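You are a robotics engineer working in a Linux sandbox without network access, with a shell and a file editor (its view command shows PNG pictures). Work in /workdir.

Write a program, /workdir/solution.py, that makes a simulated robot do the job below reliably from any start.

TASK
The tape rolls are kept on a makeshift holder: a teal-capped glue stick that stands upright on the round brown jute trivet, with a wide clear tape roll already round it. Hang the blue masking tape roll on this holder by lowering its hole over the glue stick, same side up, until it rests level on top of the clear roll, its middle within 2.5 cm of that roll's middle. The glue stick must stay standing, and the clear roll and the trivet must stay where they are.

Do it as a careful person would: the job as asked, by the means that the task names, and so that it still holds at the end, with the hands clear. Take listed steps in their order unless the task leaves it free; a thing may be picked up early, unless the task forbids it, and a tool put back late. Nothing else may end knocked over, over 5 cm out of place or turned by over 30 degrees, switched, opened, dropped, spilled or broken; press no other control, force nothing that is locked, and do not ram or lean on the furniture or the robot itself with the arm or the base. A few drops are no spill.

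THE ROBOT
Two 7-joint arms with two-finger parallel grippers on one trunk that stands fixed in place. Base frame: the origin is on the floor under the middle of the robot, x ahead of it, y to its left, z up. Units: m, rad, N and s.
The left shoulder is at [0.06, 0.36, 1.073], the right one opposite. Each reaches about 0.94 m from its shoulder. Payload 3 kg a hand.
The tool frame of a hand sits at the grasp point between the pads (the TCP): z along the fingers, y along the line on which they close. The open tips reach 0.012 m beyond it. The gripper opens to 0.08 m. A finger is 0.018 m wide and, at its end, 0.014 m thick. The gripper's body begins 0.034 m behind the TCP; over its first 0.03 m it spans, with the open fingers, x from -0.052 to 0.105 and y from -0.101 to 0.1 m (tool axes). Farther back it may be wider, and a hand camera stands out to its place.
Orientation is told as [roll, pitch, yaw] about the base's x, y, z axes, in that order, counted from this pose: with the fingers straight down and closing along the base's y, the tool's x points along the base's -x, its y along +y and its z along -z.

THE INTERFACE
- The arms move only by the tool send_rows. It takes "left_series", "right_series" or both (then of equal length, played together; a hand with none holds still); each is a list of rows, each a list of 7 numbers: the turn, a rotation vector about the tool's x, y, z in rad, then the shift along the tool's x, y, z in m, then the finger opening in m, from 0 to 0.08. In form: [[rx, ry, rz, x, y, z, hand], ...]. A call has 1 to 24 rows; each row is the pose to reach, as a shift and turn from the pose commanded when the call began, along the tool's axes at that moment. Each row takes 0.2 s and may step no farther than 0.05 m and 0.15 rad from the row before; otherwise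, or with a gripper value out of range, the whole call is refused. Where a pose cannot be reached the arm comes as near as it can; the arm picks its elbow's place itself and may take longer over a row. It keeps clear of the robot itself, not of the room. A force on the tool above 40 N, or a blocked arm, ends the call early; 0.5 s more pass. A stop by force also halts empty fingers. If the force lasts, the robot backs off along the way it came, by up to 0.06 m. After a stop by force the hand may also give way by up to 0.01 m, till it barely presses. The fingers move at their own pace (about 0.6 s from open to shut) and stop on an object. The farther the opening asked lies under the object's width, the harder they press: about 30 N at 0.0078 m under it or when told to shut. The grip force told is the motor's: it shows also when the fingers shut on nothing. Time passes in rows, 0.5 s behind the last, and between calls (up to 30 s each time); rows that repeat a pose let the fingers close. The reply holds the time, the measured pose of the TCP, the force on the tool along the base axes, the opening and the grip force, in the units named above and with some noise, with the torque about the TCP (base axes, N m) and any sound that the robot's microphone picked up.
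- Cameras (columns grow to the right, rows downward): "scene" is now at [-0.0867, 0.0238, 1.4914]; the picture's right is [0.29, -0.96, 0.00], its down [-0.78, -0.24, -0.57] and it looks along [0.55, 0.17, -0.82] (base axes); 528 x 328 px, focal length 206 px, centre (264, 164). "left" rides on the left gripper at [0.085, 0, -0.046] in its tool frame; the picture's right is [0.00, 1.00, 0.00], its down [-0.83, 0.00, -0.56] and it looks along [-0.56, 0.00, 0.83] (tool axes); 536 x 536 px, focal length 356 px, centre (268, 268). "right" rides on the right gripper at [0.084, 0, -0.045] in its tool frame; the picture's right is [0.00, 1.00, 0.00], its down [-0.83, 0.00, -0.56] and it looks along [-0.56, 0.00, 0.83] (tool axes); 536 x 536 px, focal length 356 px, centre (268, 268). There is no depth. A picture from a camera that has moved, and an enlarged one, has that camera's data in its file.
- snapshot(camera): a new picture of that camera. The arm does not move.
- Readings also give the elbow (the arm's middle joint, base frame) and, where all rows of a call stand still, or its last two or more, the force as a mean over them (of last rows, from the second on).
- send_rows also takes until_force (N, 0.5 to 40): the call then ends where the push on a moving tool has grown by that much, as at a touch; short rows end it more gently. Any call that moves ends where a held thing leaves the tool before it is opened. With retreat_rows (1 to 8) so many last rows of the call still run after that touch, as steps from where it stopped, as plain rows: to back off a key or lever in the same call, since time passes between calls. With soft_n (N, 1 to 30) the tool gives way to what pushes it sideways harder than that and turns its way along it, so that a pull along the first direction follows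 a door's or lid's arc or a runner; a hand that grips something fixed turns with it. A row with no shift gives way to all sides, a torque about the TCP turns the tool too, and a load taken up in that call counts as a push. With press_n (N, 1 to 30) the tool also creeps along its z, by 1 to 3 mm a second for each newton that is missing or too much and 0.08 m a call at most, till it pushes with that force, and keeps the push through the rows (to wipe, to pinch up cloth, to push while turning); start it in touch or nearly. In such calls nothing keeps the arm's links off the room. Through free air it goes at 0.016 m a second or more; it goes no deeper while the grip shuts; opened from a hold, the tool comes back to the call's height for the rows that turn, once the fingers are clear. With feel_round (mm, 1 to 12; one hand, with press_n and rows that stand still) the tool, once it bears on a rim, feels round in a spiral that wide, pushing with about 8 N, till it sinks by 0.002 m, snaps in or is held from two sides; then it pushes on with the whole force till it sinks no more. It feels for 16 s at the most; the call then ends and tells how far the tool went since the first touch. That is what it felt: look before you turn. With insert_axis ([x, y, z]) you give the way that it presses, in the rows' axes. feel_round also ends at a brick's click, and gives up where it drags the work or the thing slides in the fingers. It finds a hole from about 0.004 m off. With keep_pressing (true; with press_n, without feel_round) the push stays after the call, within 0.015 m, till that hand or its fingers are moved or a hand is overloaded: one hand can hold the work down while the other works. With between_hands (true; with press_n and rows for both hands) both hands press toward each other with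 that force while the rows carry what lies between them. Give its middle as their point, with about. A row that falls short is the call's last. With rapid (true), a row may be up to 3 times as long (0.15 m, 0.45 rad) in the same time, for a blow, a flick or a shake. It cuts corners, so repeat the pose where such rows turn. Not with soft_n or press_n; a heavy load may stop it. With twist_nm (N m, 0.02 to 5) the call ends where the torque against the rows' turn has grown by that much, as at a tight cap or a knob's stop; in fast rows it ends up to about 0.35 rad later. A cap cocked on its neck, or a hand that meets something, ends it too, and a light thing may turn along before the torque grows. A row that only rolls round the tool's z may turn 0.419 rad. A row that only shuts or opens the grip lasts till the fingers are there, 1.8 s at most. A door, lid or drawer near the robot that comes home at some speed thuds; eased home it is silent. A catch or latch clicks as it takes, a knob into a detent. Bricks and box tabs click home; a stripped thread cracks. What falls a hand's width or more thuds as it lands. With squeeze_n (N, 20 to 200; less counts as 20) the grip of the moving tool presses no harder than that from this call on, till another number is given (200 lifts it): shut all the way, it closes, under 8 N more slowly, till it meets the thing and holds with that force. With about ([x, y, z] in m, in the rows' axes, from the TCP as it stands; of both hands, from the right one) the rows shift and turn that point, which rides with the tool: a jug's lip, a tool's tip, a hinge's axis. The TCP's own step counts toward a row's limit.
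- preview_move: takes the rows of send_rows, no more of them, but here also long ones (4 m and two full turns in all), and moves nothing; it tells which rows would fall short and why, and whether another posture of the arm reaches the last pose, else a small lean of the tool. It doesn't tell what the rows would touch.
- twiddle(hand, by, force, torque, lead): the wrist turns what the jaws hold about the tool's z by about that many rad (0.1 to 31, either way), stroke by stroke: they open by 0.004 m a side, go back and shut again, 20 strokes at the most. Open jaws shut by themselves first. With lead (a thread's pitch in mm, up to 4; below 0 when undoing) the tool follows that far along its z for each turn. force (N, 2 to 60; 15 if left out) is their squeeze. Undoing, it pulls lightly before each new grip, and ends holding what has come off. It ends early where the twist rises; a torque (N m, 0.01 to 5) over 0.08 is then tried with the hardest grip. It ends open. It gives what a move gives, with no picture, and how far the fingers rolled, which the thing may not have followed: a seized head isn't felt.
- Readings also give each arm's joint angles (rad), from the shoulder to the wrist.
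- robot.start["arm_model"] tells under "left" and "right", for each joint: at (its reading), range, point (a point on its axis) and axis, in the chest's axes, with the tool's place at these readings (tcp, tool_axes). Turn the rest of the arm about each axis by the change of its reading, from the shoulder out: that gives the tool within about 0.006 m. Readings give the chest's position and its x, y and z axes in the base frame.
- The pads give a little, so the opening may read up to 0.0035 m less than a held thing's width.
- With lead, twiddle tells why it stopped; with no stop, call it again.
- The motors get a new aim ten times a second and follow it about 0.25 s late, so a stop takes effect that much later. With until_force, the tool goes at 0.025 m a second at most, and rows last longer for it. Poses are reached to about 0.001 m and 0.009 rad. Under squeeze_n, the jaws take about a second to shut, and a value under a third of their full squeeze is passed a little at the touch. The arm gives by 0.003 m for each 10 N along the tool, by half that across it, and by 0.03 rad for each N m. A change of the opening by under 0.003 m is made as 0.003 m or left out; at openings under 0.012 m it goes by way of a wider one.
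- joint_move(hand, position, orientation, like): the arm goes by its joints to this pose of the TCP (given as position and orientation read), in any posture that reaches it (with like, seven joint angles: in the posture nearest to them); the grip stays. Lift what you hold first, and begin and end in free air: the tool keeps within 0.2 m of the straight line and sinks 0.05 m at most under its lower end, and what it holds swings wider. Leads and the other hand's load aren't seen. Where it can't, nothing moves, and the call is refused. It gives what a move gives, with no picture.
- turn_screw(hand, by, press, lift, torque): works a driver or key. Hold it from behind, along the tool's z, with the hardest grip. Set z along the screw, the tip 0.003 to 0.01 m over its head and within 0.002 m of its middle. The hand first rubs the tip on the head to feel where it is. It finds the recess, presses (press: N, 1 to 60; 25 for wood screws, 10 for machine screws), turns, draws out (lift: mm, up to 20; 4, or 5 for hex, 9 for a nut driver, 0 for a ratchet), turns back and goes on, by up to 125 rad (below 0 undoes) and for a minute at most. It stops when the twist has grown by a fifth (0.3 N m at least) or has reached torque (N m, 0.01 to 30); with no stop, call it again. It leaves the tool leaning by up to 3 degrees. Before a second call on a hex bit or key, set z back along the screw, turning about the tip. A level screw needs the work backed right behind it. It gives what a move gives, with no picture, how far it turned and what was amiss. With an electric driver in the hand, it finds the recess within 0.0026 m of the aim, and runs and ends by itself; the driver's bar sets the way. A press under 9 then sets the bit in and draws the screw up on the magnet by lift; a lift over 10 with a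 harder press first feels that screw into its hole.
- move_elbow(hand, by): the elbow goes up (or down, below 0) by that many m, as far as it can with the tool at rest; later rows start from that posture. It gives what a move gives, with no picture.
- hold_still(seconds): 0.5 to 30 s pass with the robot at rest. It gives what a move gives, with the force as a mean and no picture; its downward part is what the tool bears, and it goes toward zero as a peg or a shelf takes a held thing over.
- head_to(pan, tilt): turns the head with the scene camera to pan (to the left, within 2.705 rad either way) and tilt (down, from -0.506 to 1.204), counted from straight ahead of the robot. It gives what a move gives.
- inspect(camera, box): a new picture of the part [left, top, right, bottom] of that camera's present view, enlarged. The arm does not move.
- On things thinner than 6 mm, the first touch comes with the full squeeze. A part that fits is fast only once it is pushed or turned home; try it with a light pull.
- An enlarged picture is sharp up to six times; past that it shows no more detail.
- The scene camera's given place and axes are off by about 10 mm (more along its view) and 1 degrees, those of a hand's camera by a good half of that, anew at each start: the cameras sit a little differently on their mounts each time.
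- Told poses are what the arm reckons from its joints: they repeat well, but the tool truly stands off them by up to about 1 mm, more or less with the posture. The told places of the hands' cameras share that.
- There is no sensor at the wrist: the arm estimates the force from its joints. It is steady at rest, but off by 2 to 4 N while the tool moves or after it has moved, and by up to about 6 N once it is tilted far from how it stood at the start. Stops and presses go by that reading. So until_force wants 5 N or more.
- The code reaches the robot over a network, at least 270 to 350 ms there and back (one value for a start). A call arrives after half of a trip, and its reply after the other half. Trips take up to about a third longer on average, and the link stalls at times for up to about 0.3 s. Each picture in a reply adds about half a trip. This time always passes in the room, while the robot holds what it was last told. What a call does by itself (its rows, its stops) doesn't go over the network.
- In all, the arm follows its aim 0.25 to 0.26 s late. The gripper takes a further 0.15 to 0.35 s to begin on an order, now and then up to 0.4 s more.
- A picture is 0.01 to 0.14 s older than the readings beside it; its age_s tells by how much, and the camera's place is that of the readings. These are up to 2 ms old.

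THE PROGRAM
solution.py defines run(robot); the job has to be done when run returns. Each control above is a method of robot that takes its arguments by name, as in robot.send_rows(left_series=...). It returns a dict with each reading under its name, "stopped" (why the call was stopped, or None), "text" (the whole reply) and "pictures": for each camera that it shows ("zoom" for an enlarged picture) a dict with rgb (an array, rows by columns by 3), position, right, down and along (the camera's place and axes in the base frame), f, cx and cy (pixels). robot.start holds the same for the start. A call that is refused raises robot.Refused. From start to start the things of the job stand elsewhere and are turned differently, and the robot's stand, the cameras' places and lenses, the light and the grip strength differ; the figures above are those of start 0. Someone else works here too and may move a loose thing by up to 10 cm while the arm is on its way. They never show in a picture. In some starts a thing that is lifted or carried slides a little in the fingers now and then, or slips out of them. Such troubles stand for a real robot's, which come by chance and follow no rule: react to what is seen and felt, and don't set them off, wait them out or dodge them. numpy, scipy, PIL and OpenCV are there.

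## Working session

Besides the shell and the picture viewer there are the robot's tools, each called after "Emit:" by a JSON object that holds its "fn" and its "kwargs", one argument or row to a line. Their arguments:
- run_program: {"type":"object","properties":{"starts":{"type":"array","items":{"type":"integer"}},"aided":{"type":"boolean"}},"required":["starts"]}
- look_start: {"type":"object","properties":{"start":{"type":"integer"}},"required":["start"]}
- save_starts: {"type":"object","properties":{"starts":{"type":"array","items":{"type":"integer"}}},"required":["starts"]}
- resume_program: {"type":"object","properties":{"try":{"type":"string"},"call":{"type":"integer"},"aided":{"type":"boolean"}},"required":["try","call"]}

Start 0 reads:
time: 0.0
left_position: [0.5237, 0.1976, 1.023]
left_orientation: [-0.002, 0.002, 0.0]
left_ft_force: [0.0, 0.0, 0.0]
left_torque: [0.0, 0.0, 0.0]
left_gripper_width: 0.08
left_grasp_force: 0.0
left_joint angles: [0.232, -0.11, 0.103, 2.328, 0.017, 0.923, 0.325]
left_elbow: [0.1042, 0.3412, 1.396]
right_position: [0.4816, -0.2178, 1.0393]
right_orientation: [0.0, 0.0, 0.0]
right_ft_force: [0.0, 0.0, 0.0]
right_torque: [0.0, 0.0, 0.0]
right_gripper_width: 0.08
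right_grasp_force: 0.1
right_joint angles: [0.166, -0.274, 0.154, 2.454, 0.051, 0.958, 0.286]
right_elbow: [0.051, -0.3489, 1.3991]
chest position: [-0.0001, 0.0, 1.0731]
chest axes: [[1.0, 0.0, 0.0], [0.0, 1.0, 0.0], [0.0, 0.0, 1.0]]
head pan, tilt: [0.298, 0.958]
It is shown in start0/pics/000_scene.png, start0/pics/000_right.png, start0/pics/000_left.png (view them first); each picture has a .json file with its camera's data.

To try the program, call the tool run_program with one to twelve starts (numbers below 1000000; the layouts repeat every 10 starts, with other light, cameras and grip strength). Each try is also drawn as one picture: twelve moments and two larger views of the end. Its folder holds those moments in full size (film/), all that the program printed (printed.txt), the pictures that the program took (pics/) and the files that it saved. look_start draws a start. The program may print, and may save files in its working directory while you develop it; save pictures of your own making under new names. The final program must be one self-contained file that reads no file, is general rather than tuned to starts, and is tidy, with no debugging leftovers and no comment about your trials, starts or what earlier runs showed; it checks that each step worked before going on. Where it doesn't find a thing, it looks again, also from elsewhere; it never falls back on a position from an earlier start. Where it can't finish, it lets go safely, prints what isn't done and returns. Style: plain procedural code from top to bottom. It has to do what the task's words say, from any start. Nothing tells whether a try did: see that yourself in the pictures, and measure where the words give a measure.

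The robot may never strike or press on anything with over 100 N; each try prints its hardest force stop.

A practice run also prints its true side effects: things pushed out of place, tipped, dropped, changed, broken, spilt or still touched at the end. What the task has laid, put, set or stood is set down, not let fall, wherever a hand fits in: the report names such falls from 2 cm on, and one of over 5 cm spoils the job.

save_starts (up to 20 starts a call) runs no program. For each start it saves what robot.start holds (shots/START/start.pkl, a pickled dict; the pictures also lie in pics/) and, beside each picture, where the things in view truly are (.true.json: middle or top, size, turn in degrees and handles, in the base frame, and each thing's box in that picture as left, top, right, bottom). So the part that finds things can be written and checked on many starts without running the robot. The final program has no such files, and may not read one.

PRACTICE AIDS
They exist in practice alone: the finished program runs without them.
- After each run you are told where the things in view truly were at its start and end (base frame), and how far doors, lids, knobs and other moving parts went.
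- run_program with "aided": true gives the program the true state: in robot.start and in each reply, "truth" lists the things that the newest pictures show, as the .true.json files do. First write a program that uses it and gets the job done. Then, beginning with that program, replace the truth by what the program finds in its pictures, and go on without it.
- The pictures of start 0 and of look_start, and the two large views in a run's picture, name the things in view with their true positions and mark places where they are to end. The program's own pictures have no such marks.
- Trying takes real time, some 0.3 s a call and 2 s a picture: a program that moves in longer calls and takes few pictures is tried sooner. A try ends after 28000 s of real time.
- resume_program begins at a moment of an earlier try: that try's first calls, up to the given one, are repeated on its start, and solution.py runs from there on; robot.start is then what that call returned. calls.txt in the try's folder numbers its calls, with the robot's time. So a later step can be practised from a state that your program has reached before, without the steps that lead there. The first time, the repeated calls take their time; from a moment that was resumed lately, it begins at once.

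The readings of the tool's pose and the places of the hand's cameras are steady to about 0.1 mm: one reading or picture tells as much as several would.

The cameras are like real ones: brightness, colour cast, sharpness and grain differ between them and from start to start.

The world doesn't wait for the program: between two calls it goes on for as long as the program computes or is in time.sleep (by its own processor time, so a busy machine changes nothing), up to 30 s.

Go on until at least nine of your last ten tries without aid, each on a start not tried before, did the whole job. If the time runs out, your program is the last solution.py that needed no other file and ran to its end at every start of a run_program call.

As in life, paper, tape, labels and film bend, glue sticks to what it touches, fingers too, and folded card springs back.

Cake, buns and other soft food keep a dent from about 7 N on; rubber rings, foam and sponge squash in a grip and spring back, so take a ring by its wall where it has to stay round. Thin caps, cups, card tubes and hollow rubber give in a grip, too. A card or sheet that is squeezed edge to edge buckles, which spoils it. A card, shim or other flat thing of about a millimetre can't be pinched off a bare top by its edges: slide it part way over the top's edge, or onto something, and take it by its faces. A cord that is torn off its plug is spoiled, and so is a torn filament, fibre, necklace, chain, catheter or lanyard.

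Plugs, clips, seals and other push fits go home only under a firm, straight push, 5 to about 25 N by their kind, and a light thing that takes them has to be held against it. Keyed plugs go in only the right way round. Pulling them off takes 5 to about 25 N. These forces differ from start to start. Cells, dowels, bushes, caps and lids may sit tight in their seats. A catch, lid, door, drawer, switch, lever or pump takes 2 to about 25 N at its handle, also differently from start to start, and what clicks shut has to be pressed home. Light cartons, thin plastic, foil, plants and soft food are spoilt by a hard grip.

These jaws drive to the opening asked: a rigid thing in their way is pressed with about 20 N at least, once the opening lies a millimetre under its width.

```bash
cd /workdir; ls -laR . | head -50; for f in start0/pics/*.json; do echo $f; cat $f; echo; done; nproc; free -g; python3 -c "import cv2, scipy, numpy; print(cv2.__version__, scipy.__version__, numpy.__version__)"
```

```text
.:
total 16
drwxr-xr-x  4 agent agent 4096 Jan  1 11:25 .
drwxr-xr-x 22 root  root  4096 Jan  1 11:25 ..
drwxr-xr-x  2 agent agent 4096 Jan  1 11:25 pics
drwxr-xr-x  3 agent agent 4096 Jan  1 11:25 start0

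./pics:
total 8
drwxr-xr-x 2 agent agent 4096 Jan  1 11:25 .
drwxr-xr-x 4 agent agent 4096 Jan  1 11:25 ..

./start0:
total 12
drwxr-xr-x 3 agent agent 4096 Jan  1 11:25 .
drwxr-xr-x 4 agent agent 4096 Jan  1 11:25 ..
drwxr-xr-x 2 agent agent 4096 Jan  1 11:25 pics

./start0/pics:
total 1048
drwxr-xr-x 2 agent agent   4096 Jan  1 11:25 .
drwxr-xr-x 3 agent agent   4096 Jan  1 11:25 ..
-rw-r--r-- 1 agent agent    194 Jan  1  1970 000_left.json
-rw-r--r-- 1 agent agent 407773 Jan  1  1970 000_left.png
-rw-r--r-- 1 agent agent    194 Jan  1  1970 000_right.json
-rw-r--r-- 1 agent agent 343237 Jan  1  1970 000_right.png
-rw-r--r-- 1 agent agent    198 Jan  1  1970 000_scene.json
-rw-r--r-- 1 agent agent 295755 Jan  1  1970 000_scene.png
start0/pics/000_left.json
{"position": [0.4388, 0.1969, 1.0698], "right": [-0.0008, 1.0, -0.0018], "down": [0.8278, 0.0017, 0.561], "along": [0.561, -0.001, -0.8278], "f": 356.1, "cx": 268.0, "cy": 268.0, "age_s": 0.089}
start0/pics/000_right.json
{"position": [0.3971, -0.2184, 1.0845], "right": [0.0002, 1.0, 0.0005], "down": [0.827, -0.0004, 0.5622], "along": [0.5622, 0.0003, -0.827], "f": 356.1, "cx": 268.0, "cy": 268.0, "age_s": 0.101}
start0/pics/000_scene.json
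{"position": [-0.0867, 0.0238, 1.4914], "right": [0.2944, -0.9557, 0.0], "down": [-0.782, -0.2409, -0.5749], "along": [0.5494, 0.1692, -0.8182], "f": 206.0, "cx": 264.0, "cy": 164.0, "age_s": 0.088}
2
               total        used        free      shared  buff/cache   available
Mem:               3           0           3           0           0           3
Swap:              0           0           0
4.12.0 1.16.1 2.3.5
```

View /workdir/start0/pics/000_scene.png

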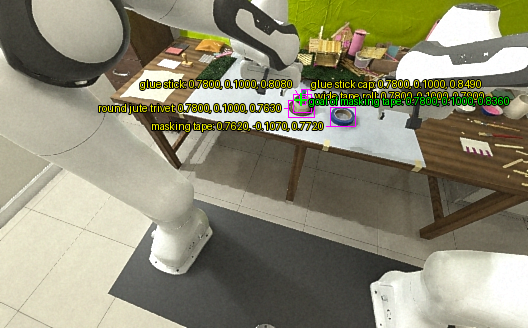

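View /workdir/start0/pics/000_left.png

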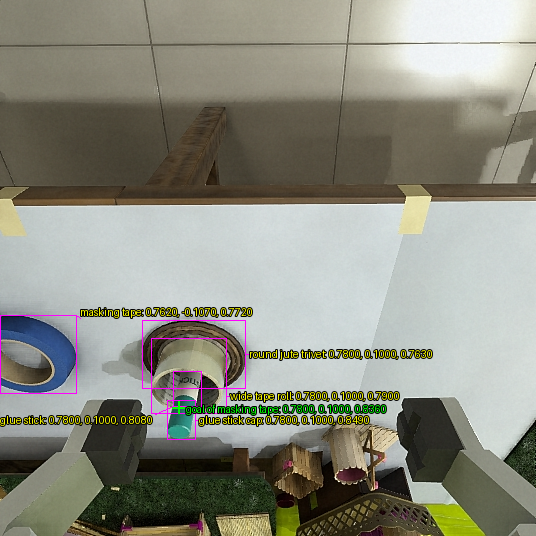

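View /workdir/start0/pics/000_right.png

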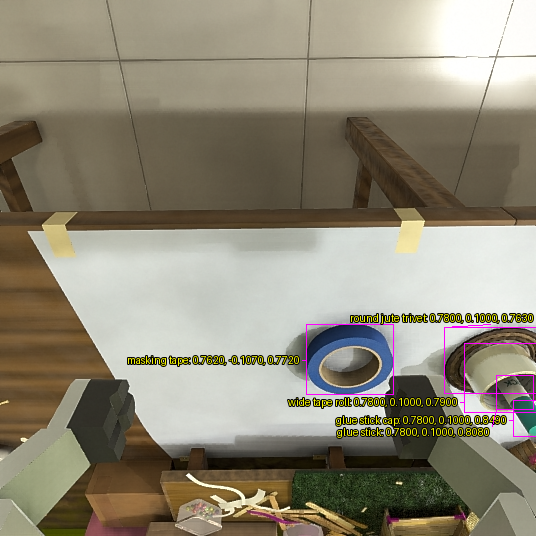

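Emit:
{"fn": "save_starts", "kwargs": {
  "starts": [0,1,2,3,4,5,6,7,8,9,10,11,12,13,14,15,16,17,18,19]
}}

```text
shots/0: start.pkl, pics/000_scene.true.json, pics/000_right.true.json, pics/000_left.true.json
shots/1: start.pkl, pics/000_scene.true.json, pics/000_right.true.json, pics/000_left.true.json
shots/2: start.pkl, pics/000_scene.true.json, pics/000_right.true.json, pics/000_left.true.json
shots/3: start.pkl, pics/000_scene.true.json, pics/000_right.true.json, pics/000_left.true.json
shots/4: start.pkl, pics/000_scene.true.json, pics/000_right.true.json, pics/000_left.true.json
shots/5: start.pkl, pics/000_scene.true.json, pics/000_right.true.json, pics/000_left.true.json
shots/6: start.pkl, pics/000_scene.true.json, pics/000_right.true.json, pics/000_left.true.json
shots/7: start.pkl, pics/000_scene.true.json, pics/000_right.true.json, pics/000_left.true.json
shots/8: start.pkl, pics/000_scene.true.json, pics/000_right.true.json, pics/000_left.true.json
shots/9: start.pkl, pics/000_scene.true.json, pics/000_right.true.json, pics/000_left.true.json
shots/10: start.pkl, pics/000_scene.true.json, pics/000_right.true.json, pics/000_left.true.json
shots/11: start.pkl, pics/000_scene.true.json, pics/000_right.true.json, pics/000_left.true.json
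shots/12: start.pkl, pics/000_scene.true.json, pics/000_right.true.json, pics/000_left.true.json
shots/13: start.pkl, pics/000_scene.true.json, pics/000_right.true.json, pics/000_left.true.json
shots/14: start.pkl, pics/000_scene.true.json, pics/000_right.true.json, pics/000_left.true.json
shots/15: start.pkl, pics/000_scene.true.json, pics/000_right.true.json, pics/000_left.true.json
shots/16: start.pkl, pics/000_scene.true.json, pics/000_right.true.json, pics/000_left.true.json
shots/17: start.pkl, pics/000_scene.true.json, pics/000_right.true.json, pics/000_left.true.json
shots/18: start.pkl, pics/000_scene.true.json, pics/000_right.true.json, pics/000_left.true.json
shots/19: start.pkl, pics/000_scene.true.json, pics/000_right.true.json, pics/000_left.true.json
```

```bash
cd /workdir; ls shots/0 shots/0/pics; cat shots/0/pics/000_scene.true.json; echo; python3 -c "
import pickle, pprint
d=pickle.load(open('shots/0/start.pkl','rb'))
for k,v in d.items():
    if k=='pictures':
        for c,p in v.items(): print(c,{a:(b.shape if a=='rgb' else b) for a,b in p.items()})
    else: print(k,':',v)
"
```

```text
shots/0:
pics
start.pkl

shots/0/pics:
000_left.json
000_left.png
000_left.true.json
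000_right.json
000_right.png
000_right.true.json
000_scene.json
000_scene.png
000_scene.true.json
{"time_s": 0.0, "things": [{"name": "masking tape", "centre": [0.762, -0.107, 0.772], "size": [0.112, 0.112, 0.025], "yaw": 154.0, "tilt": 0, "foot_top_z": [0.76, 0.785], "box": [330, 107, 355, 126]}, {"name": "wide tape roll", "centre": [0.78, 0.1, 0.79], "size": [0.084, 0.082, 0.046], "yaw": -90.0, "tilt": 0, "foot_top_z": [0.767, 0.813], "box": [293, 94, 311, 112]}, {"name": "glue stick cap", "centre": [0.78, 0.1, 0.849], "size": [0.025, 0.024, 0.031], "yaw": -90.0, "tilt": 0, "foot_top_z": [0.833, 0.864], "box": [301, 89, 307, 98]}, {"name": "glue stick", "centre": [0.78, 0.1, 0.808], "size": [0.025, 0.024, 0.083], "yaw": -90.0, "tilt": 0, "foot_top_z": [0.767, 0.85], "box": [299, 96, 305, 104]}, {"name": "round jute trivet", "centre": [0.78, 0.1, 0.763], "size": [0.132, 0.132, 0.007], "yaw": -90.0, "tilt": 0, "foot_top_z": [0.76, 0.767], "box": [288, 100, 314, 117]}]}
stopped : None
text : time: 0.0
left_position: [0.5237, 0.1976, 1.023]
left_orientation: [-0.002, 0.002, 0.0]
left_ft_force: [0.0, 0.0, 0.0]
left_torque: [0.0, 0.0, 0.0]
left_gripper_width: 0.08
left_grasp_force: 0.0
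left_joint angles: [0.232, -0.11, 0.103, 2.328, 0.017, 0.923, 0.325]
left_elbow: [0.1042, 0.3412, 1.396]
right_position: [0.4816, -0.2178, 1.0393]
right_orientation: [0.0, 0.0, 0.0]
right_ft_force: [0.0, 0.0, 0.0]
right_torque: [0.0, 0.0, 0.0]
right_gripper_width: 0.08
right_grasp_force: 0.1
right_joint angles: [0.166, -0.274, 0.154, 2.454, 0.051, 0.958, 0.286]
right_elbow: [0.051, -0.3489, 1.3991]
chest position: [-0.0001, 0.0, 1.0731]
chest axes: [[1.0, 0.0, 0.0], [0.0, 1.0, 0.0], [0.0, 0.0, 1.0]]
head pan, tilt: [0.298, 0.958]
time : 0.0
left_position : [0.5237, 0.1976, 1.023]
left_orientation : [-0.002, 0.002, 0.0]
left_ft_force : [0.0, 0.0, 0.0]
left_torque : [0.0, 0.0, 0.0]
left_gripper_width : 0.08
left_grasp_force : 0.0
left_joint angles : [0.232, -0.11, 0.103, 2.328, 0.017, 0.923, 0.325]
left_elbow : [0.1042, 0.3412, 1.396]
right_position : [0.4816, -0.2178, 1.0393]
right_orientation : [0.0, 0.0, 0.0]
right_ft_force : [0.0, 0.0, 0.0]
right_torque : [0.0, 0.0, 0.0]
right_gripper_width : 0.08
right_grasp_force : 0.1
right_joint angles : [0.166, -0.274, 0.154, 2.454, 0.051, 0.958, 0.286]
right_elbow : [0.051, -0.3489, 1.3991]
chest position : [-0.0001, 0.0, 1.0731]
chest axes : [[1.0, 0.0, 0.0], [0.0, 1.0, 0.0], [0.0, 0.0, 1.0]]
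head pan, tilt : [0.298, 0.958]
scene {'position': array([-0.0867,  0.0238,  1.4914]), 'right': array([ 0.2944, -0.9557,  0.    ]), 'down': array([-0.782 , -0.2409, -0.5749]), 'along': array([ 0.5494,  0.1692, -0.8182]), 'f': 206.0, 'cx': 264.0, 'cy': 164.0, 'age_s': 0.088, 'rgb': (328, 528, 3)}
right {'position': array([ 0.3971, -0.2184,  1.0845]), 'right': array([2.e-04, 1.e+00, 5.e-04]), 'down': array([ 8.270e-01, -4.000e-04,  5.622e-01]), 'along': array([ 5.622e-01,  3.000e-04, -8.270e-01]), 'f': 356.1, 'cx': 268.0, 'cy': 268.0, 'age_s': 0.101, 'rgb': (536, 536, 3)}
left {'position': array([0.4388, 0.1969, 1.0698]), 'right': array([-8.0e-04,  1.0e+00, -1.8e-03]), 'down': array([0.8278, 0.0017, 0.561 ]), 'along': array([ 0.561 , -0.001 , -0.8278]), 'f': 356.1, 'cx': 268.0, 'cy': 268.0, 'age_s': 0.089, 'rgb': (536, 536, 3)}
arm_model : {'left': {'at': [0.23213, -0.10961, 0.1028, 2.32827, 0.01693, 0.92293, 0.32446], 'range': [[-2.86234, 2.86234], [-1.72788, 1.72788], [-2.86234, 2.86234], [0.10472, 3.03687], [-2.86234, 2.86234], [-0.57596, 3.12414], [-3.64774, 2.07694]], 'point': [[0.06, 0.36, 0.0], [0.06, 0.36, 0.0], [0.0263, 0.368, 0.3141], [0.1038, 0.341, 0.3231], [0.4406, 0.226, 0.157], [0.4406, 0.226, 0.157], [0.5239, 0.1978, 0.0499]], 'axis': [[0.0, 0.0, -1.0], [0.23, 0.9732, 0.0], [0.1065, -0.0252, -0.994], [0.328, 0.9446, 0.0112], [-0.7552, 0.255, 0.6038], [0.3183, 0.948, -0.0023], [0.0011, 0.0021, 1.0]], 'slides': [False, False, False, False, False, False, False], 'tcp': [0.5238, 0.1976, -0.0501], 'tool_axes': [[-1.0, -0.0005, 0.0011], [-0.0005, 1.0, -0.0021], [-0.0011, -0.0021, -1.0]]}, 'right': {'at': [0.16616, -0.27314, 0.15429, 2.45306, 0.05061, 0.95871, 0.28588], 'range': [[-2.86234, 2.86234], [-1.72788, 1.72788], [-2.86234, 2.86234], [0.10472, 3.03687], [-2.86234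, 2.86234], [-0.57596, 3.12414], [-3.64774, 2.07694]], 'point': [[0.06, -0.36, 0.0], [0.06, -0.36, 0.0], [-0.0241, -0.3741, 0.3043], [0.0512, -0.3486, 0.3263], [0.3971, -0.2426, 0.1732], [0.3971, -0.2426, 0.1732], [0.4816, -0.2178, 0.0663]], 'axis': [[0.0, 0.0, 1.0], [-0.1655, 0.9862, 0.0], [-0.2661, -0.0446, 0.9629], [-0.3094, 0.95, -0.0415], [0.7855, 0.2308, -0.5742], [-0.2819, 0.9594, -0.0001], [0.0004, 0.0001, -1.0]], 'slides': [False, False, False, False, False, False, False], 'tcp': [0.4816, -0.2178, -0.0337], 'tool_axes': [[-1.0, 0.0001, -0.0004], [0.0001, 1.0, 0.0001], [0.0004, 0.0001, -1.0]]}}
```

```bash
cd /workdir; python3 -c "
import pickle, json
for s in range(20):
    d=pickle.load(open(f'shots/{s}/start.pkl','rb'))
    print(s, d['left_position'], d['right_position'], d['left_orientation'], d['right_orientation'], d.get('head pan, tilt'), [ (c, p['rgb'].shape, p['f']) for c,p in d['pictures'].items()])
    seen={}
    for c in ['scene','left','right']:
        t=json.load(open(f'shots/{s}/pics/000_{c}.true.json'))
        print('   ',c, json.dumps(t)[:0])
" | head -30; python3 -c "
import json
print(json.load(open('/workdir/shots/1/pics/000_left.true.json')))"
```

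```text
0 [0.5237, 0.1976, 1.023] [0.4816, -0.2178, 1.0393] [-0.002, 0.002, 0.0] [0.0, 0.0, 0.0] [0.298, 0.958] [('scene', (328, 528, 3), 206.0), ('right', (536, 536, 3), 356.1), ('left', (536, 536, 3), 356.1)]
    scene 
    left 
    right 
1 [0.6298, 0.2063, 0.9725] [0.5676, -0.2391, 1.0673] [0.0, 0.0, 0.0] [-0.002, 0.0, 0.002] [-0.15, 0.457] [('scene', (328, 528, 3), 205.6), ('right', (536, 536, 3), 356.1), ('left', (536, 536, 3), 356.1)]
    scene 
    left 
    right 
2 [0.6039, 0.2014, 0.9663] [0.6319, -0.2552, 1.0228] [0.0, 0.0, 0.0] [0.0, 0.001, 0.0] [-0.038, 0.604] [('scene', (328, 528, 3), 255.6), ('right', (536, 536, 3), 356.1), ('left', (536, 536, 3), 356.1)]
    scene 
    left 
    right 
3 [0.5134, 0.1986, 1.0644] [0.6352, -0.2861, 0.9612] [0.0, 0.002, -0.002] [0.0, 0.0, 0.0] [0.138, 0.689] [('scene', (328, 528, 3), 198.7), ('right', (536, 536, 3), 356.1), ('left', (536, 536, 3), 356.1)]
    scene 
    left 
    right 
4 [0.6084, 0.1914, 1.0242] [0.6087, -0.2777, 0.9809] [0.002, -0.002, 0.0] [0.0, 0.0, 0.0] [-0.009, 0.883] [('scene', (328, 528, 3), 205.9), ('right', (536, 536, 3), 356.1), ('left', (536, 536, 3), 356.1)]
    scene 
    left 
    right 
5 [0.6127, 0.2208, 1.0337] [0.5379, -0.2357, 1.0147] [0.0, 0.0, 0.0] [0.0, 0.0, -0.002] [0.26, 0.574] [('scene', (328, 528, 3), 210.0), ('right', (536, 536, 3), 356.1), ('left', (536, 536, 3), 356.1)]
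    scene 
    left 
    right 
6 [0.5031, 0.2819, 1.019] [0.5198, -0.1992, 0.9746] [-0.002, 0.002, 0.002] [0.0, 0.0, -0.002] [-0.094, 0.806] [('scene', (328, 528, 3), 232.9), ('right', (536, 536, 3), 356.1), ('left', (536, 536, 3), 356.1)]
    scene 
    left 
    right 
7 [0.5478, 0.1758, 1.0238] [0.5295, -0.2956, 1.0096] [0.0, -0.002, -0.002] [0.0, -0.002, -0.002] [-0.283, 0.757] [('scene', (328, 528, 3), 240.1), ('right', (536, 536, 3), 356.1), ('left', (536, 536, 3), 356.1)]
    scene 
{'time_s': 0.0, 'things': [{'name': 'masking tape', 'centre': [0.882, -0.151, 0.772], 'size': [0.112, 0.112, 0.025], 'yaw': 151.0, 'tilt': 0, 'foot_top_z': [0.76, 0.785], 'box': [0, 375, 15, 420]}, {'name': 'wide tape roll', 'centre': [0.83, 0.05, 0.79], 'size': [0.084, 0.082, 0.046], 'yaw': -90.0, 'tilt': 0, 'foot_top_z': [0.767, 0.813], 'box': [60, 331, 161, 411]}, {'name': 'glue stick cap', 'centre': [0.83, 0.05, 0.849], 'size': [0.025, 0.024, 0.031], 'yaw': -90.0, 'tilt': 0, 'foot_top_z': [0.833, 0.864]}, {'name': 'glue stick', 'centre': [0.83, 0.05, 0.808], 'size': [0.025, 0.024, 0.083], 'yaw': -90.0, 'tilt': 0, 'foot_top_z': [0.767, 0.85], 'box': [93, 371, 127, 393]}, {'name': 'round jute trivet', 'centre': [0.83, 0.05, 0.763], 'size': [0.132, 0.132, 0.007], 'yaw': -90.0, 'tilt': 0, 'foot_top_z': [0.76, 0.767], 'box': [58, 310, 185, 394]}, {'name': 'pen stand with a star', 'centre': [1.009, 0.292, 0.802], 'size': [0.11, 0.083, 0.084], 'yaw': -114.0, 'tilt': 0, 'foot_top_z': [0.76, 0.844], 'box': [283, 423, 375, 511]}]}
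```

```bash
cd /workdir; python3 -c "
import pickle, json
for s in range(20):
    d=pickle.load(open(f'shots/{s}/start.pkl','rb'))
    print(s, d['left_position'], d['right_position'], d['pictures']['scene']['position'], d['chest position'])
    seen={}
    for c in ['scene','left','right']:
        t=json.load(open(f'shots/{s}/pics/000_{c}.true.json'))
        for th in t['things']: seen[th['name']]=th
    for n,th in seen.items():
        if s<10 or n in ('masking tape','glue stick cap'): print('    ',n,th['centre'],th['size'],th['yaw'],th['foot_top_z'])
"
python3 -c "
import pickle, numpy as np, cv2
for part in range(2):
    rows=[]
    for s in range(part*5,part*5+5):
        d=pickle.load(open(f'shots/{s}/start.pkl','rb'))
        P=d['pictures']
        sc=cv2.resize(P['scene']['rgb'],(644,400))
        rows.append(np.hstack([sc,cv2.resize(P['left']['rgb'],(400,400)),cv2.resize(P['right']['rgb'],(400,400))]))
    cv2.imwrite(f'/tmp/m{part}.png',np.vstack(rows)[:,:,::-1])
"
```

```text
0 [0.5237, 0.1976, 1.023] [0.4816, -0.2178, 1.0393] [-0.0867  0.0238  1.4914] [-0.0001, 0.0, 1.0731]
     masking tape [0.762, -0.107, 0.772] [0.112, 0.112, 0.025] 154.0 [0.76, 0.785]
     wide tape roll [0.78, 0.1, 0.79] [0.084, 0.082, 0.046] -90.0 [0.767, 0.813]
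     glue stick cap [0.78, 0.1, 0.849] [0.025, 0.024, 0.031] -90.0 [0.833, 0.864]
     glue stick [0.78, 0.1, 0.808] [0.025, 0.024, 0.083] -90.0 [0.767, 0.85]
     round jute trivet [0.78, 0.1, 0.763] [0.132, 0.132, 0.007] -90.0 [0.76, 0.767]
1 [0.6298, 0.2063, 0.9725] [0.5676, -0.2391, 1.0673] [-0.0598 -0.0156  1.539 ] [0.0001, 0.0001, 1.0731]
     masking tape [0.882, -0.151, 0.772] [0.112, 0.112, 0.025] 151.0 [0.76, 0.785]
     wide tape roll [0.83, 0.05, 0.79] [0.084, 0.082, 0.046] -90.0 [0.767, 0.813]
     glue stick cap [0.83, 0.05, 0.849] [0.025, 0.024, 0.031] -90.0 [0.833, 0.864]
     glue stick [0.83, 0.05, 0.808] [0.025, 0.024, 0.083] -90.0 [0.767, 0.85]
     round jute trivet [0.83, 0.05, 0.763] [0.132, 0.132, 0.007] -90.0 [0.76, 0.767]
     pen stand with a star [1.009, 0.292, 0.802] [0.11, 0.083, 0.084] -114.0 [0.76, 0.844]
2 [0.6039, 0.2014, 0.9663] [0.6319, -0.2552, 1.0228] [-0.0634 -0.0039  1.524 ] [-0.0002, 0.0, 1.073]
     masking tape [0.802, -0.114, 0.772] [0.112, 0.112, 0.025] 129.0 [0.76, 0.785]
     wide tape roll [0.78, 0.1, 0.79] [0.084, 0.082, 0.046] -90.0 [0.767, 0.813]
     glue stick cap [0.78, 0.1, 0.849] [0.025, 0.024, 0.031] -90.0 [0.833, 0.864]
     glue stick [0.78, 0.1, 0.808] [0.025, 0.024, 0.083] -90.0 [0.767, 0.85]
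     round jute trivet [0.78, 0.1, 0.763] [0.132, 0.132, 0.007] -90.0 [0.76, 0.767]Traceback (most recent call last):
  File "<string>", line 11, in <module>
    if s<10 or n in ('masking tape','glue stick cap'): print('    ',n,th['centre'],th['size'],th['yaw'],th['foot_top_z'])
                                                                                   ~~^^^^^^^^
KeyError: 'size'
```

View /tmp/m0.png

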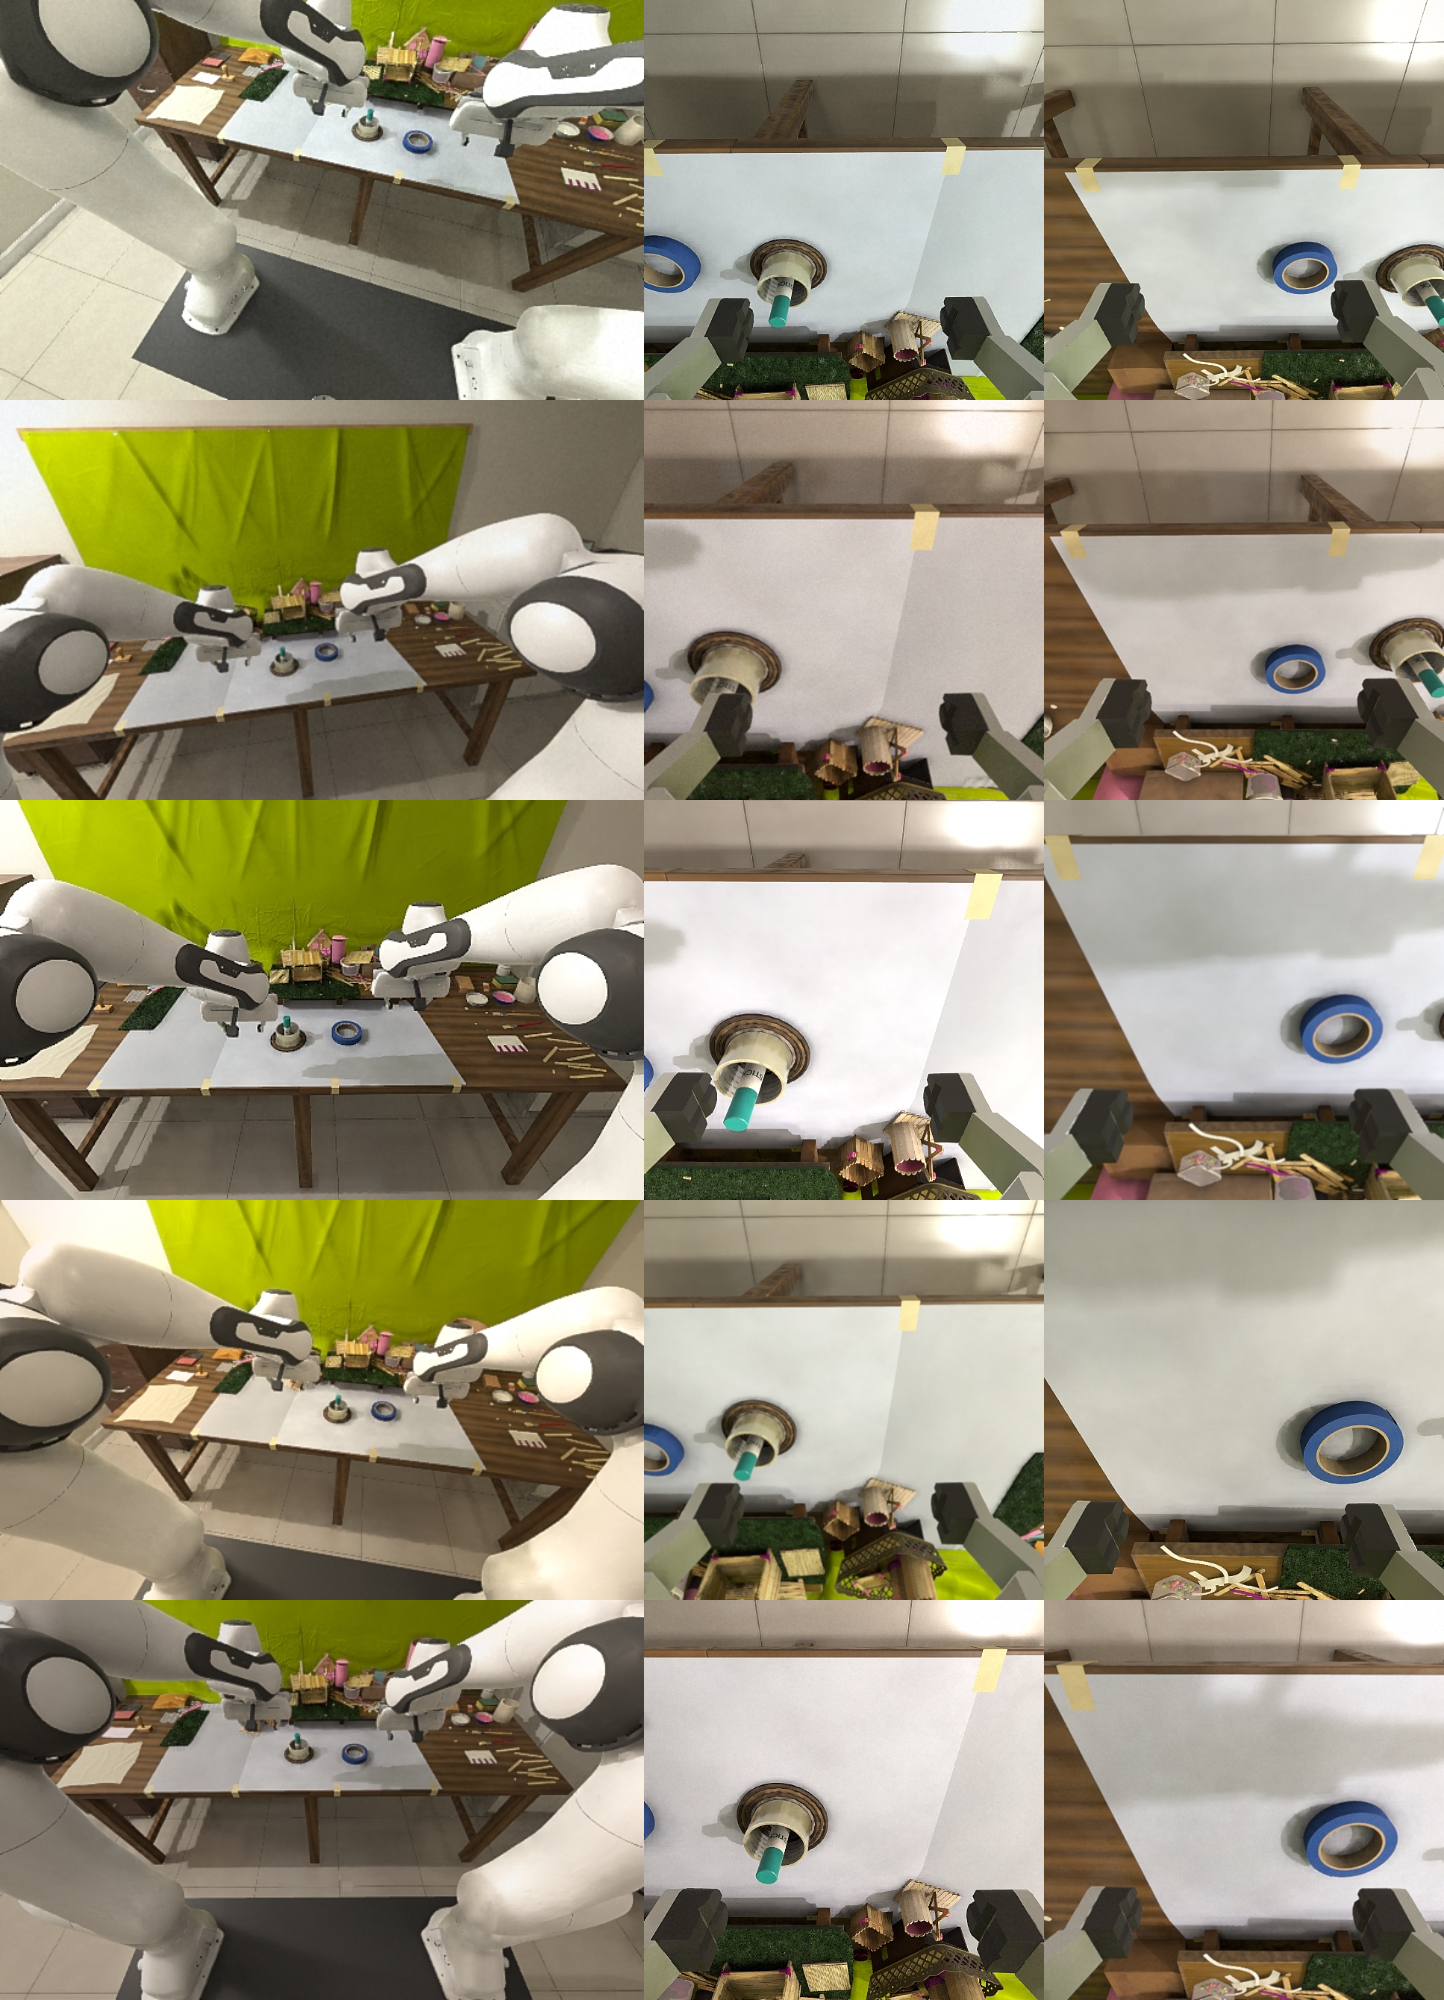

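View /tmp/m1.png

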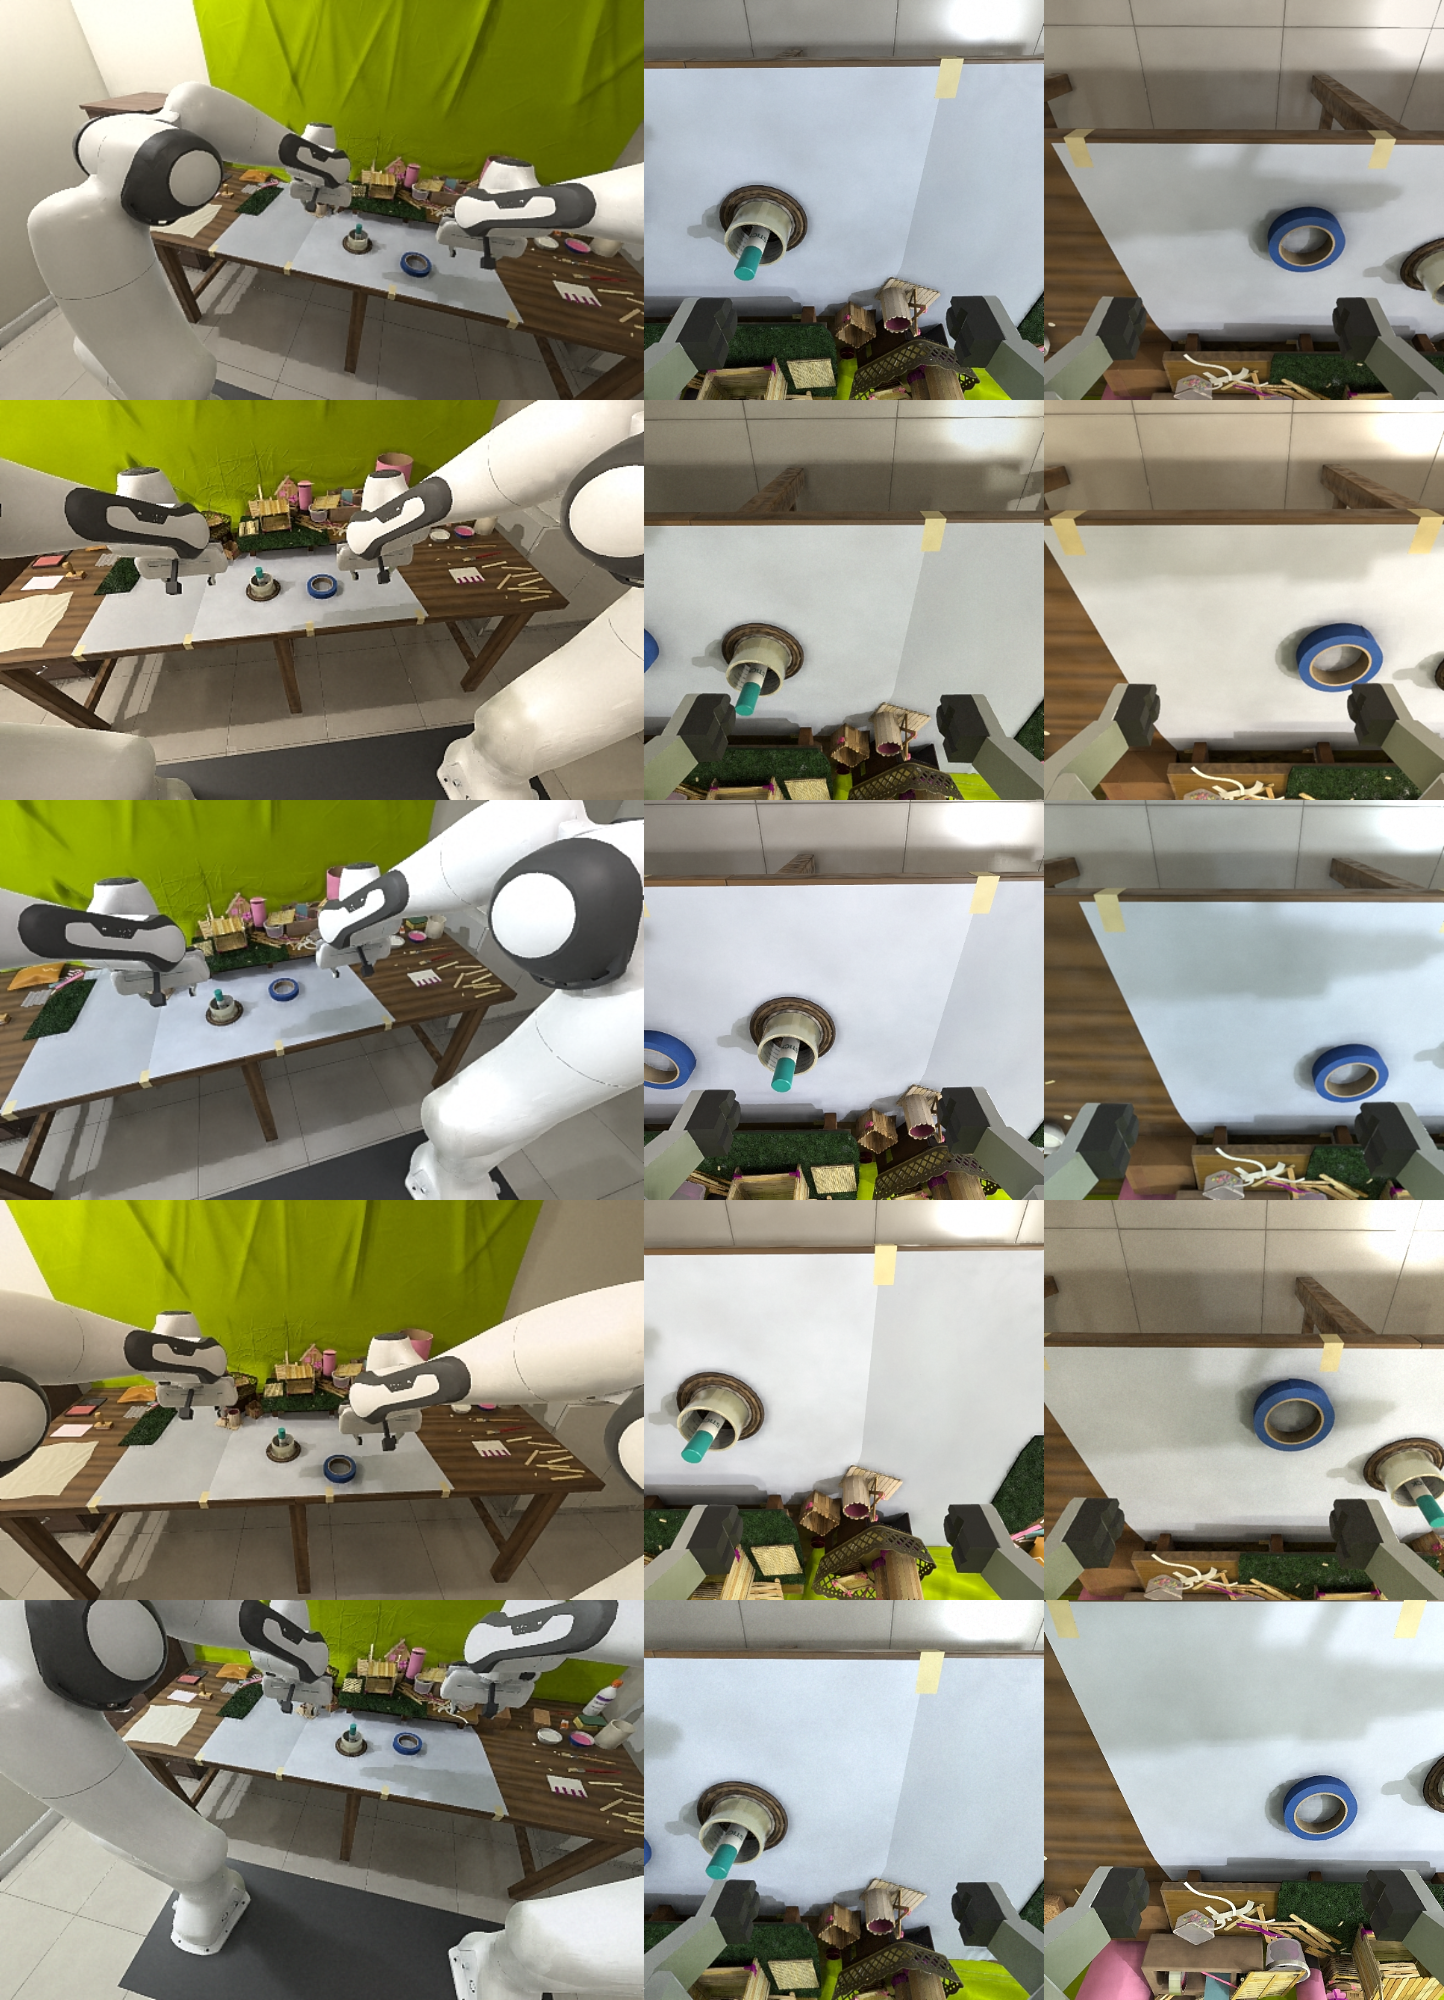

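```bash
cd /workdir; python3 -c "
import pickle, json
for s in range(20):
    d=pickle.load(open(f'shots/{s}/start.pkl','rb'))
    print(s, d['left_position'], d['right_position'], d['pictures']['scene']['position'])
    seen={}
    for c in ['scene','left','right']:
        t=json.load(open(f'shots/{s}/pics/000_{c}.true.json'))
        for th in t['things']: seen[th['name']]=th
    for n,th in seen.items():
        if n in ('masking tape','glue stick cap'): print('    ',n,th.get('centre'),th.get('size'),th.get('yaw'),th.get('foot_top_z'))
        elif s<10 and n not in ('wide tape roll','glue stick','round jute trivet'): print('       other',n,th.get('centre'),th.get('size'))
"
python3 -c "
import pickle, numpy as np, cv2
d=pickle.load(open('shots/2/start.pkl','rb'))
a=d['pictures']['left']['rgb'][270:460,60:250]
d=pickle.load(open('shots/9/start.pkl','rb'))
b=d['pictures']['right']['rgb'][190:380,280:470]
cv2.imwrite('/tmp/z.png',cv2.resize(np.hstack([a,b]),None,fx=4,fy=4,interpolation=cv2.INTER_CUBIC)[:,:,::-1])
"
```

```text
0 [0.5237, 0.1976, 1.023] [0.4816, -0.2178, 1.0393] [-0.0867  0.0238  1.4914]
     masking tape [0.762, -0.107, 0.772] [0.112, 0.112, 0.025] 154.0 [0.76, 0.785]
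     glue stick cap [0.78, 0.1, 0.849] [0.025, 0.024, 0.031] -90.0 [0.833, 0.864]
1 [0.6298, 0.2063, 0.9725] [0.5676, -0.2391, 1.0673] [-0.0598 -0.0156  1.539 ]
     masking tape [0.882, -0.151, 0.772] [0.112, 0.112, 0.025] 151.0 [0.76, 0.785]
     glue stick cap [0.83, 0.05, 0.849] [0.025, 0.024, 0.031] -90.0 [0.833, 0.864]
       other pen stand with a star [1.009, 0.292, 0.802] [0.11, 0.083, 0.084]
2 [0.6039, 0.2014, 0.9663] [0.6319, -0.2552, 1.0228] [-0.0634 -0.0039  1.524 ]
     masking tape [0.802, -0.114, 0.772] [0.112, 0.112, 0.025] 129.0 [0.76, 0.785]
     glue stick cap [0.78, 0.1, 0.849] [0.025, 0.024, 0.031] -90.0 [0.833, 0.864]
       other white tape liner [1.037, -0.218, 0.839] None
       other pen stand with a star [0.959, 0.342, 0.802] [0.11, 0.083, 0.084]
       other wood chip [0.96, -0.02, 0.838] [0.01, 0.004, 0.002]
3 [0.5134, 0.1986, 1.0644] [0.6352, -0.2861, 0.9612] [-0.0679  0.0134  1.5154]
     masking tape [0.769, -0.158, 0.772] [0.112, 0.112, 0.025] -131.0 [0.76, 0.785]
       other white tape liner [0.988, -0.344, 0.831] None
     glue stick cap [0.73, 0.05, 0.849] [0.025, 0.024, 0.031] -90.0 [0.833, 0.864]
       other craft stick [1.005, -0.252, 0.84] [0.113, 0.01, 0.002]
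       other bead [1.01, -0.354, 0.835] [0.006, 0.007, 0.006]
       other bead box lid [1.006, -0.381, 0.857] None
       other clear bead box [1.006, -0.381, 0.842] [0.06, 0.051, 0.025]
4 [0.6084, 0.1914, 1.0242] [0.6087, -0.2777, 0.9809] [-7.8000e-02 -7.0000e-04  1.4977e+00]
     masking tape [0.764, -0.144, 0.772] [0.112, 0.112, 0.025] 74.0 [0.76, 0.785]
     glue stick cap [0.78, 0.1, 0.849] [0.025, 0.024, 0.031] -90.0 [0.833, 0.864]
       other white tape liner [1.021, -0.26, 0.835] None
5 [0.6127, 0.2208, 1.0337] [0.5379, -0.2357, 1.0147] [-0.0656  0.0262  1.5269]
     masking tape [0.717, -0.14, 0.772] [0.112, 0.112, 0.025] 138.0 [0.76, 0.785]
     glue stick cap [0.78, 0.1, 0.849] [0.025, 0.024, 0.031] -90.0 [0.833, 0.864]
       other pen stand with a star [0.959, 0.342, 0.802] [0.11, 0.083, 0.084]
6 [0.5031, 0.2819, 1.019] [0.5198, -0.1992, 0.9746] [-0.0736 -0.0086  1.5045]
     masking tape [0.704, -0.073, 0.772] [0.112, 0.112, 0.025] -116.0 [0.76, 0.785]
     glue stick cap [0.73, 0.15, 0.849] [0.025, 0.024, 0.031] -90.0 [0.833, 0.864]
       other white tape liner [0.935, -0.243, 0.832] None
7 [0.5478, 0.1758, 1.0238] [0.5295, -0.2956, 1.0096] [-0.0742 -0.0262  1.509 ]
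     masking tape [0.78, -0.127, 0.772] [0.112, 0.112, 0.025] 169.0 [0.76, 0.785]
     glue stick cap [0.73, 0.1, 0.849] [0.025, 0.024, 0.031] -90.0 [0.833, 0.864]
       other white tape liner [0.935, -0.293, 0.832] None
8 [0.629, 0.2918, 1.051] [0.5233, -0.1776, 1.0252] [-0.0625 -0.0045  1.5262]
     masking tape [0.667, -0.102, 0.772] [0.112, 0.112, 0.025] -82.0 [0.76, 0.785]
     glue stick cap [0.78, 0.1, 0.849] [0.025, 0.024, 0.031] -90.0 [0.833, 0.864]
       other pen stand with a star [0.959, 0.342, 0.802] [0.11, 0.083, 0.084]
9 [0.5729, 0.2554, 1.016] [0.6069, -0.233, 1.0619] [-0.0836  0.0199  1.4935]
     masking tape [0.784, -0.121, 0.772] [0.112, 0.112, 0.025] 108.0 [0.76, 0.785]
     glue stick cap [0.73, 0.1, 0.849] [0.025, 0.024, 0.031] -90.0 [0.833, 0.864]
       other white tape liner [0.988, -0.294, 0.831] None
       other pen stand with a star [0.909, 0.342, 0.802] [0.11, 0.083, 0.084]
10 [0.4776, 0.2176, 0.9735] [0.6073, -0.2156, 1.0092] [-0.0793 -0.0172  1.4983]
     masking tape [0.762, -0.107, 0.772] [0.112, 0.112, 0.025] 154.0 [0.76, 0.785]
     glue stick cap [0.78, 0.1, 0.849] [0.025, 0.024, 0.031] -90.0 [0.833, 0.864]
11 [0.6295, 0.1902, 1.0662] [0.6138, -0.2327, 1.05] [-0.061   0.0127  1.5331]
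     masking tape [0.882, -0.151, 0.772] [0.112, 0.112, 0.025] 151.0 [0.76, 0.785]
     glue stick cap [0.83, 0.05, 0.849] [0.025, 0.024, 0.031] -90.0 [0.833, 0.864]
12 [0.5173, 0.2036, 1.0366] [0.6156, -0.267, 1.0019] [-0.0757 -0.0029  1.5003]
     masking tape [0.802, -0.114, 0.772] [0.112, 0.112, 0.025] 129.0 [0.76, 0.785]
     glue stick cap [0.78, 0.1, 0.849] [0.025, 0.024, 0.031] -90.0 [0.833, 0.864]
13 [0.5741, 0.1358, 1.0261] [0.4647, -0.2574, 1.0006] [-0.0758  0.0276  1.507 ]
     masking tape [0.769, -0.158, 0.772] [0.112, 0.112, 0.025] -131.0 [0.76, 0.785]
     glue stick cap [0.73, 0.05, 0.849] [0.025, 0.024, 0.031] -90.0 [0.833, 0.864]
14 [0.5082, 0.2204, 1.0041] [0.5623, -0.2909, 1.0617] [-0.068  -0.0186  1.5171]
     masking tape [0.764, -0.144, 0.772] [0.112, 0.112, 0.025] 74.0 [0.76, 0.785]
     glue stick cap [0.78, 0.1, 0.849] [0.025, 0.024, 0.031] -90.0 [0.833, 0.864]
15 [0.5002, 0.2191, 0.9886] [0.5659, -0.2801, 1.0587] [-0.0651  0.0192  1.5239]
     masking tape [0.717, -0.14, 0.772] [0.112, 0.112, 0.025] 138.0 [0.76, 0.785]
     glue stick cap [0.78, 0.1, 0.849] [0.025, 0.024, 0.031] -90.0 [0.833, 0.864]
16 [0.6082, 0.2589, 1.0516] [0.5237, -0.1374, 1.0374] [-0.0645  0.0071  1.5216]
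     masking tape [0.704, -0.073, 0.772] [0.112, 0.112, 0.025] -116.0 [0.76, 0.785]
     glue stick cap [0.73, 0.15, 0.849] [0.025, 0.024, 0.031] -90.0 [0.833, 0.864]
17 [0.5717, 0.2268, 0.9928] [0.6075, -0.2367, 1.0098] [-0.0626  0.022   1.5328]
     masking tape [0.78, -0.127, 0.772] [0.112, 0.112, 0.025] 169.0 [0.76, 0.785]
     glue stick cap [0.73, 0.1, 0.849] [0.025, 0.024, 0.031] -90.0 [0.833, 0.864]
18 [0.619, 0.3253, 0.9894] [0.5304, -0.178, 1.0503] [-0.0792 -0.0305  1.5033]
     masking tape [0.667, -0.102, 0.772] [0.112, 0.112, 0.025] -82.0 [0.76, 0.785]
     glue stick cap [0.78, 0.1, 0.849] [0.025, 0.024, 0.031] -90.0 [0.833, 0.864]
19 [0.5181, 0.2739, 1.0668] [0.6547, -0.221, 0.9962] [-0.0717 -0.0164  1.5094]
     masking tape [0.784, -0.121, 0.772] [0.112, 0.112, 0.025] 108.0 [0.76, 0.785]
     glue stick cap [0.73, 0.1, 0.849] [0.025, 0.024, 0.031] -90.0 [0.833, 0.864]
```

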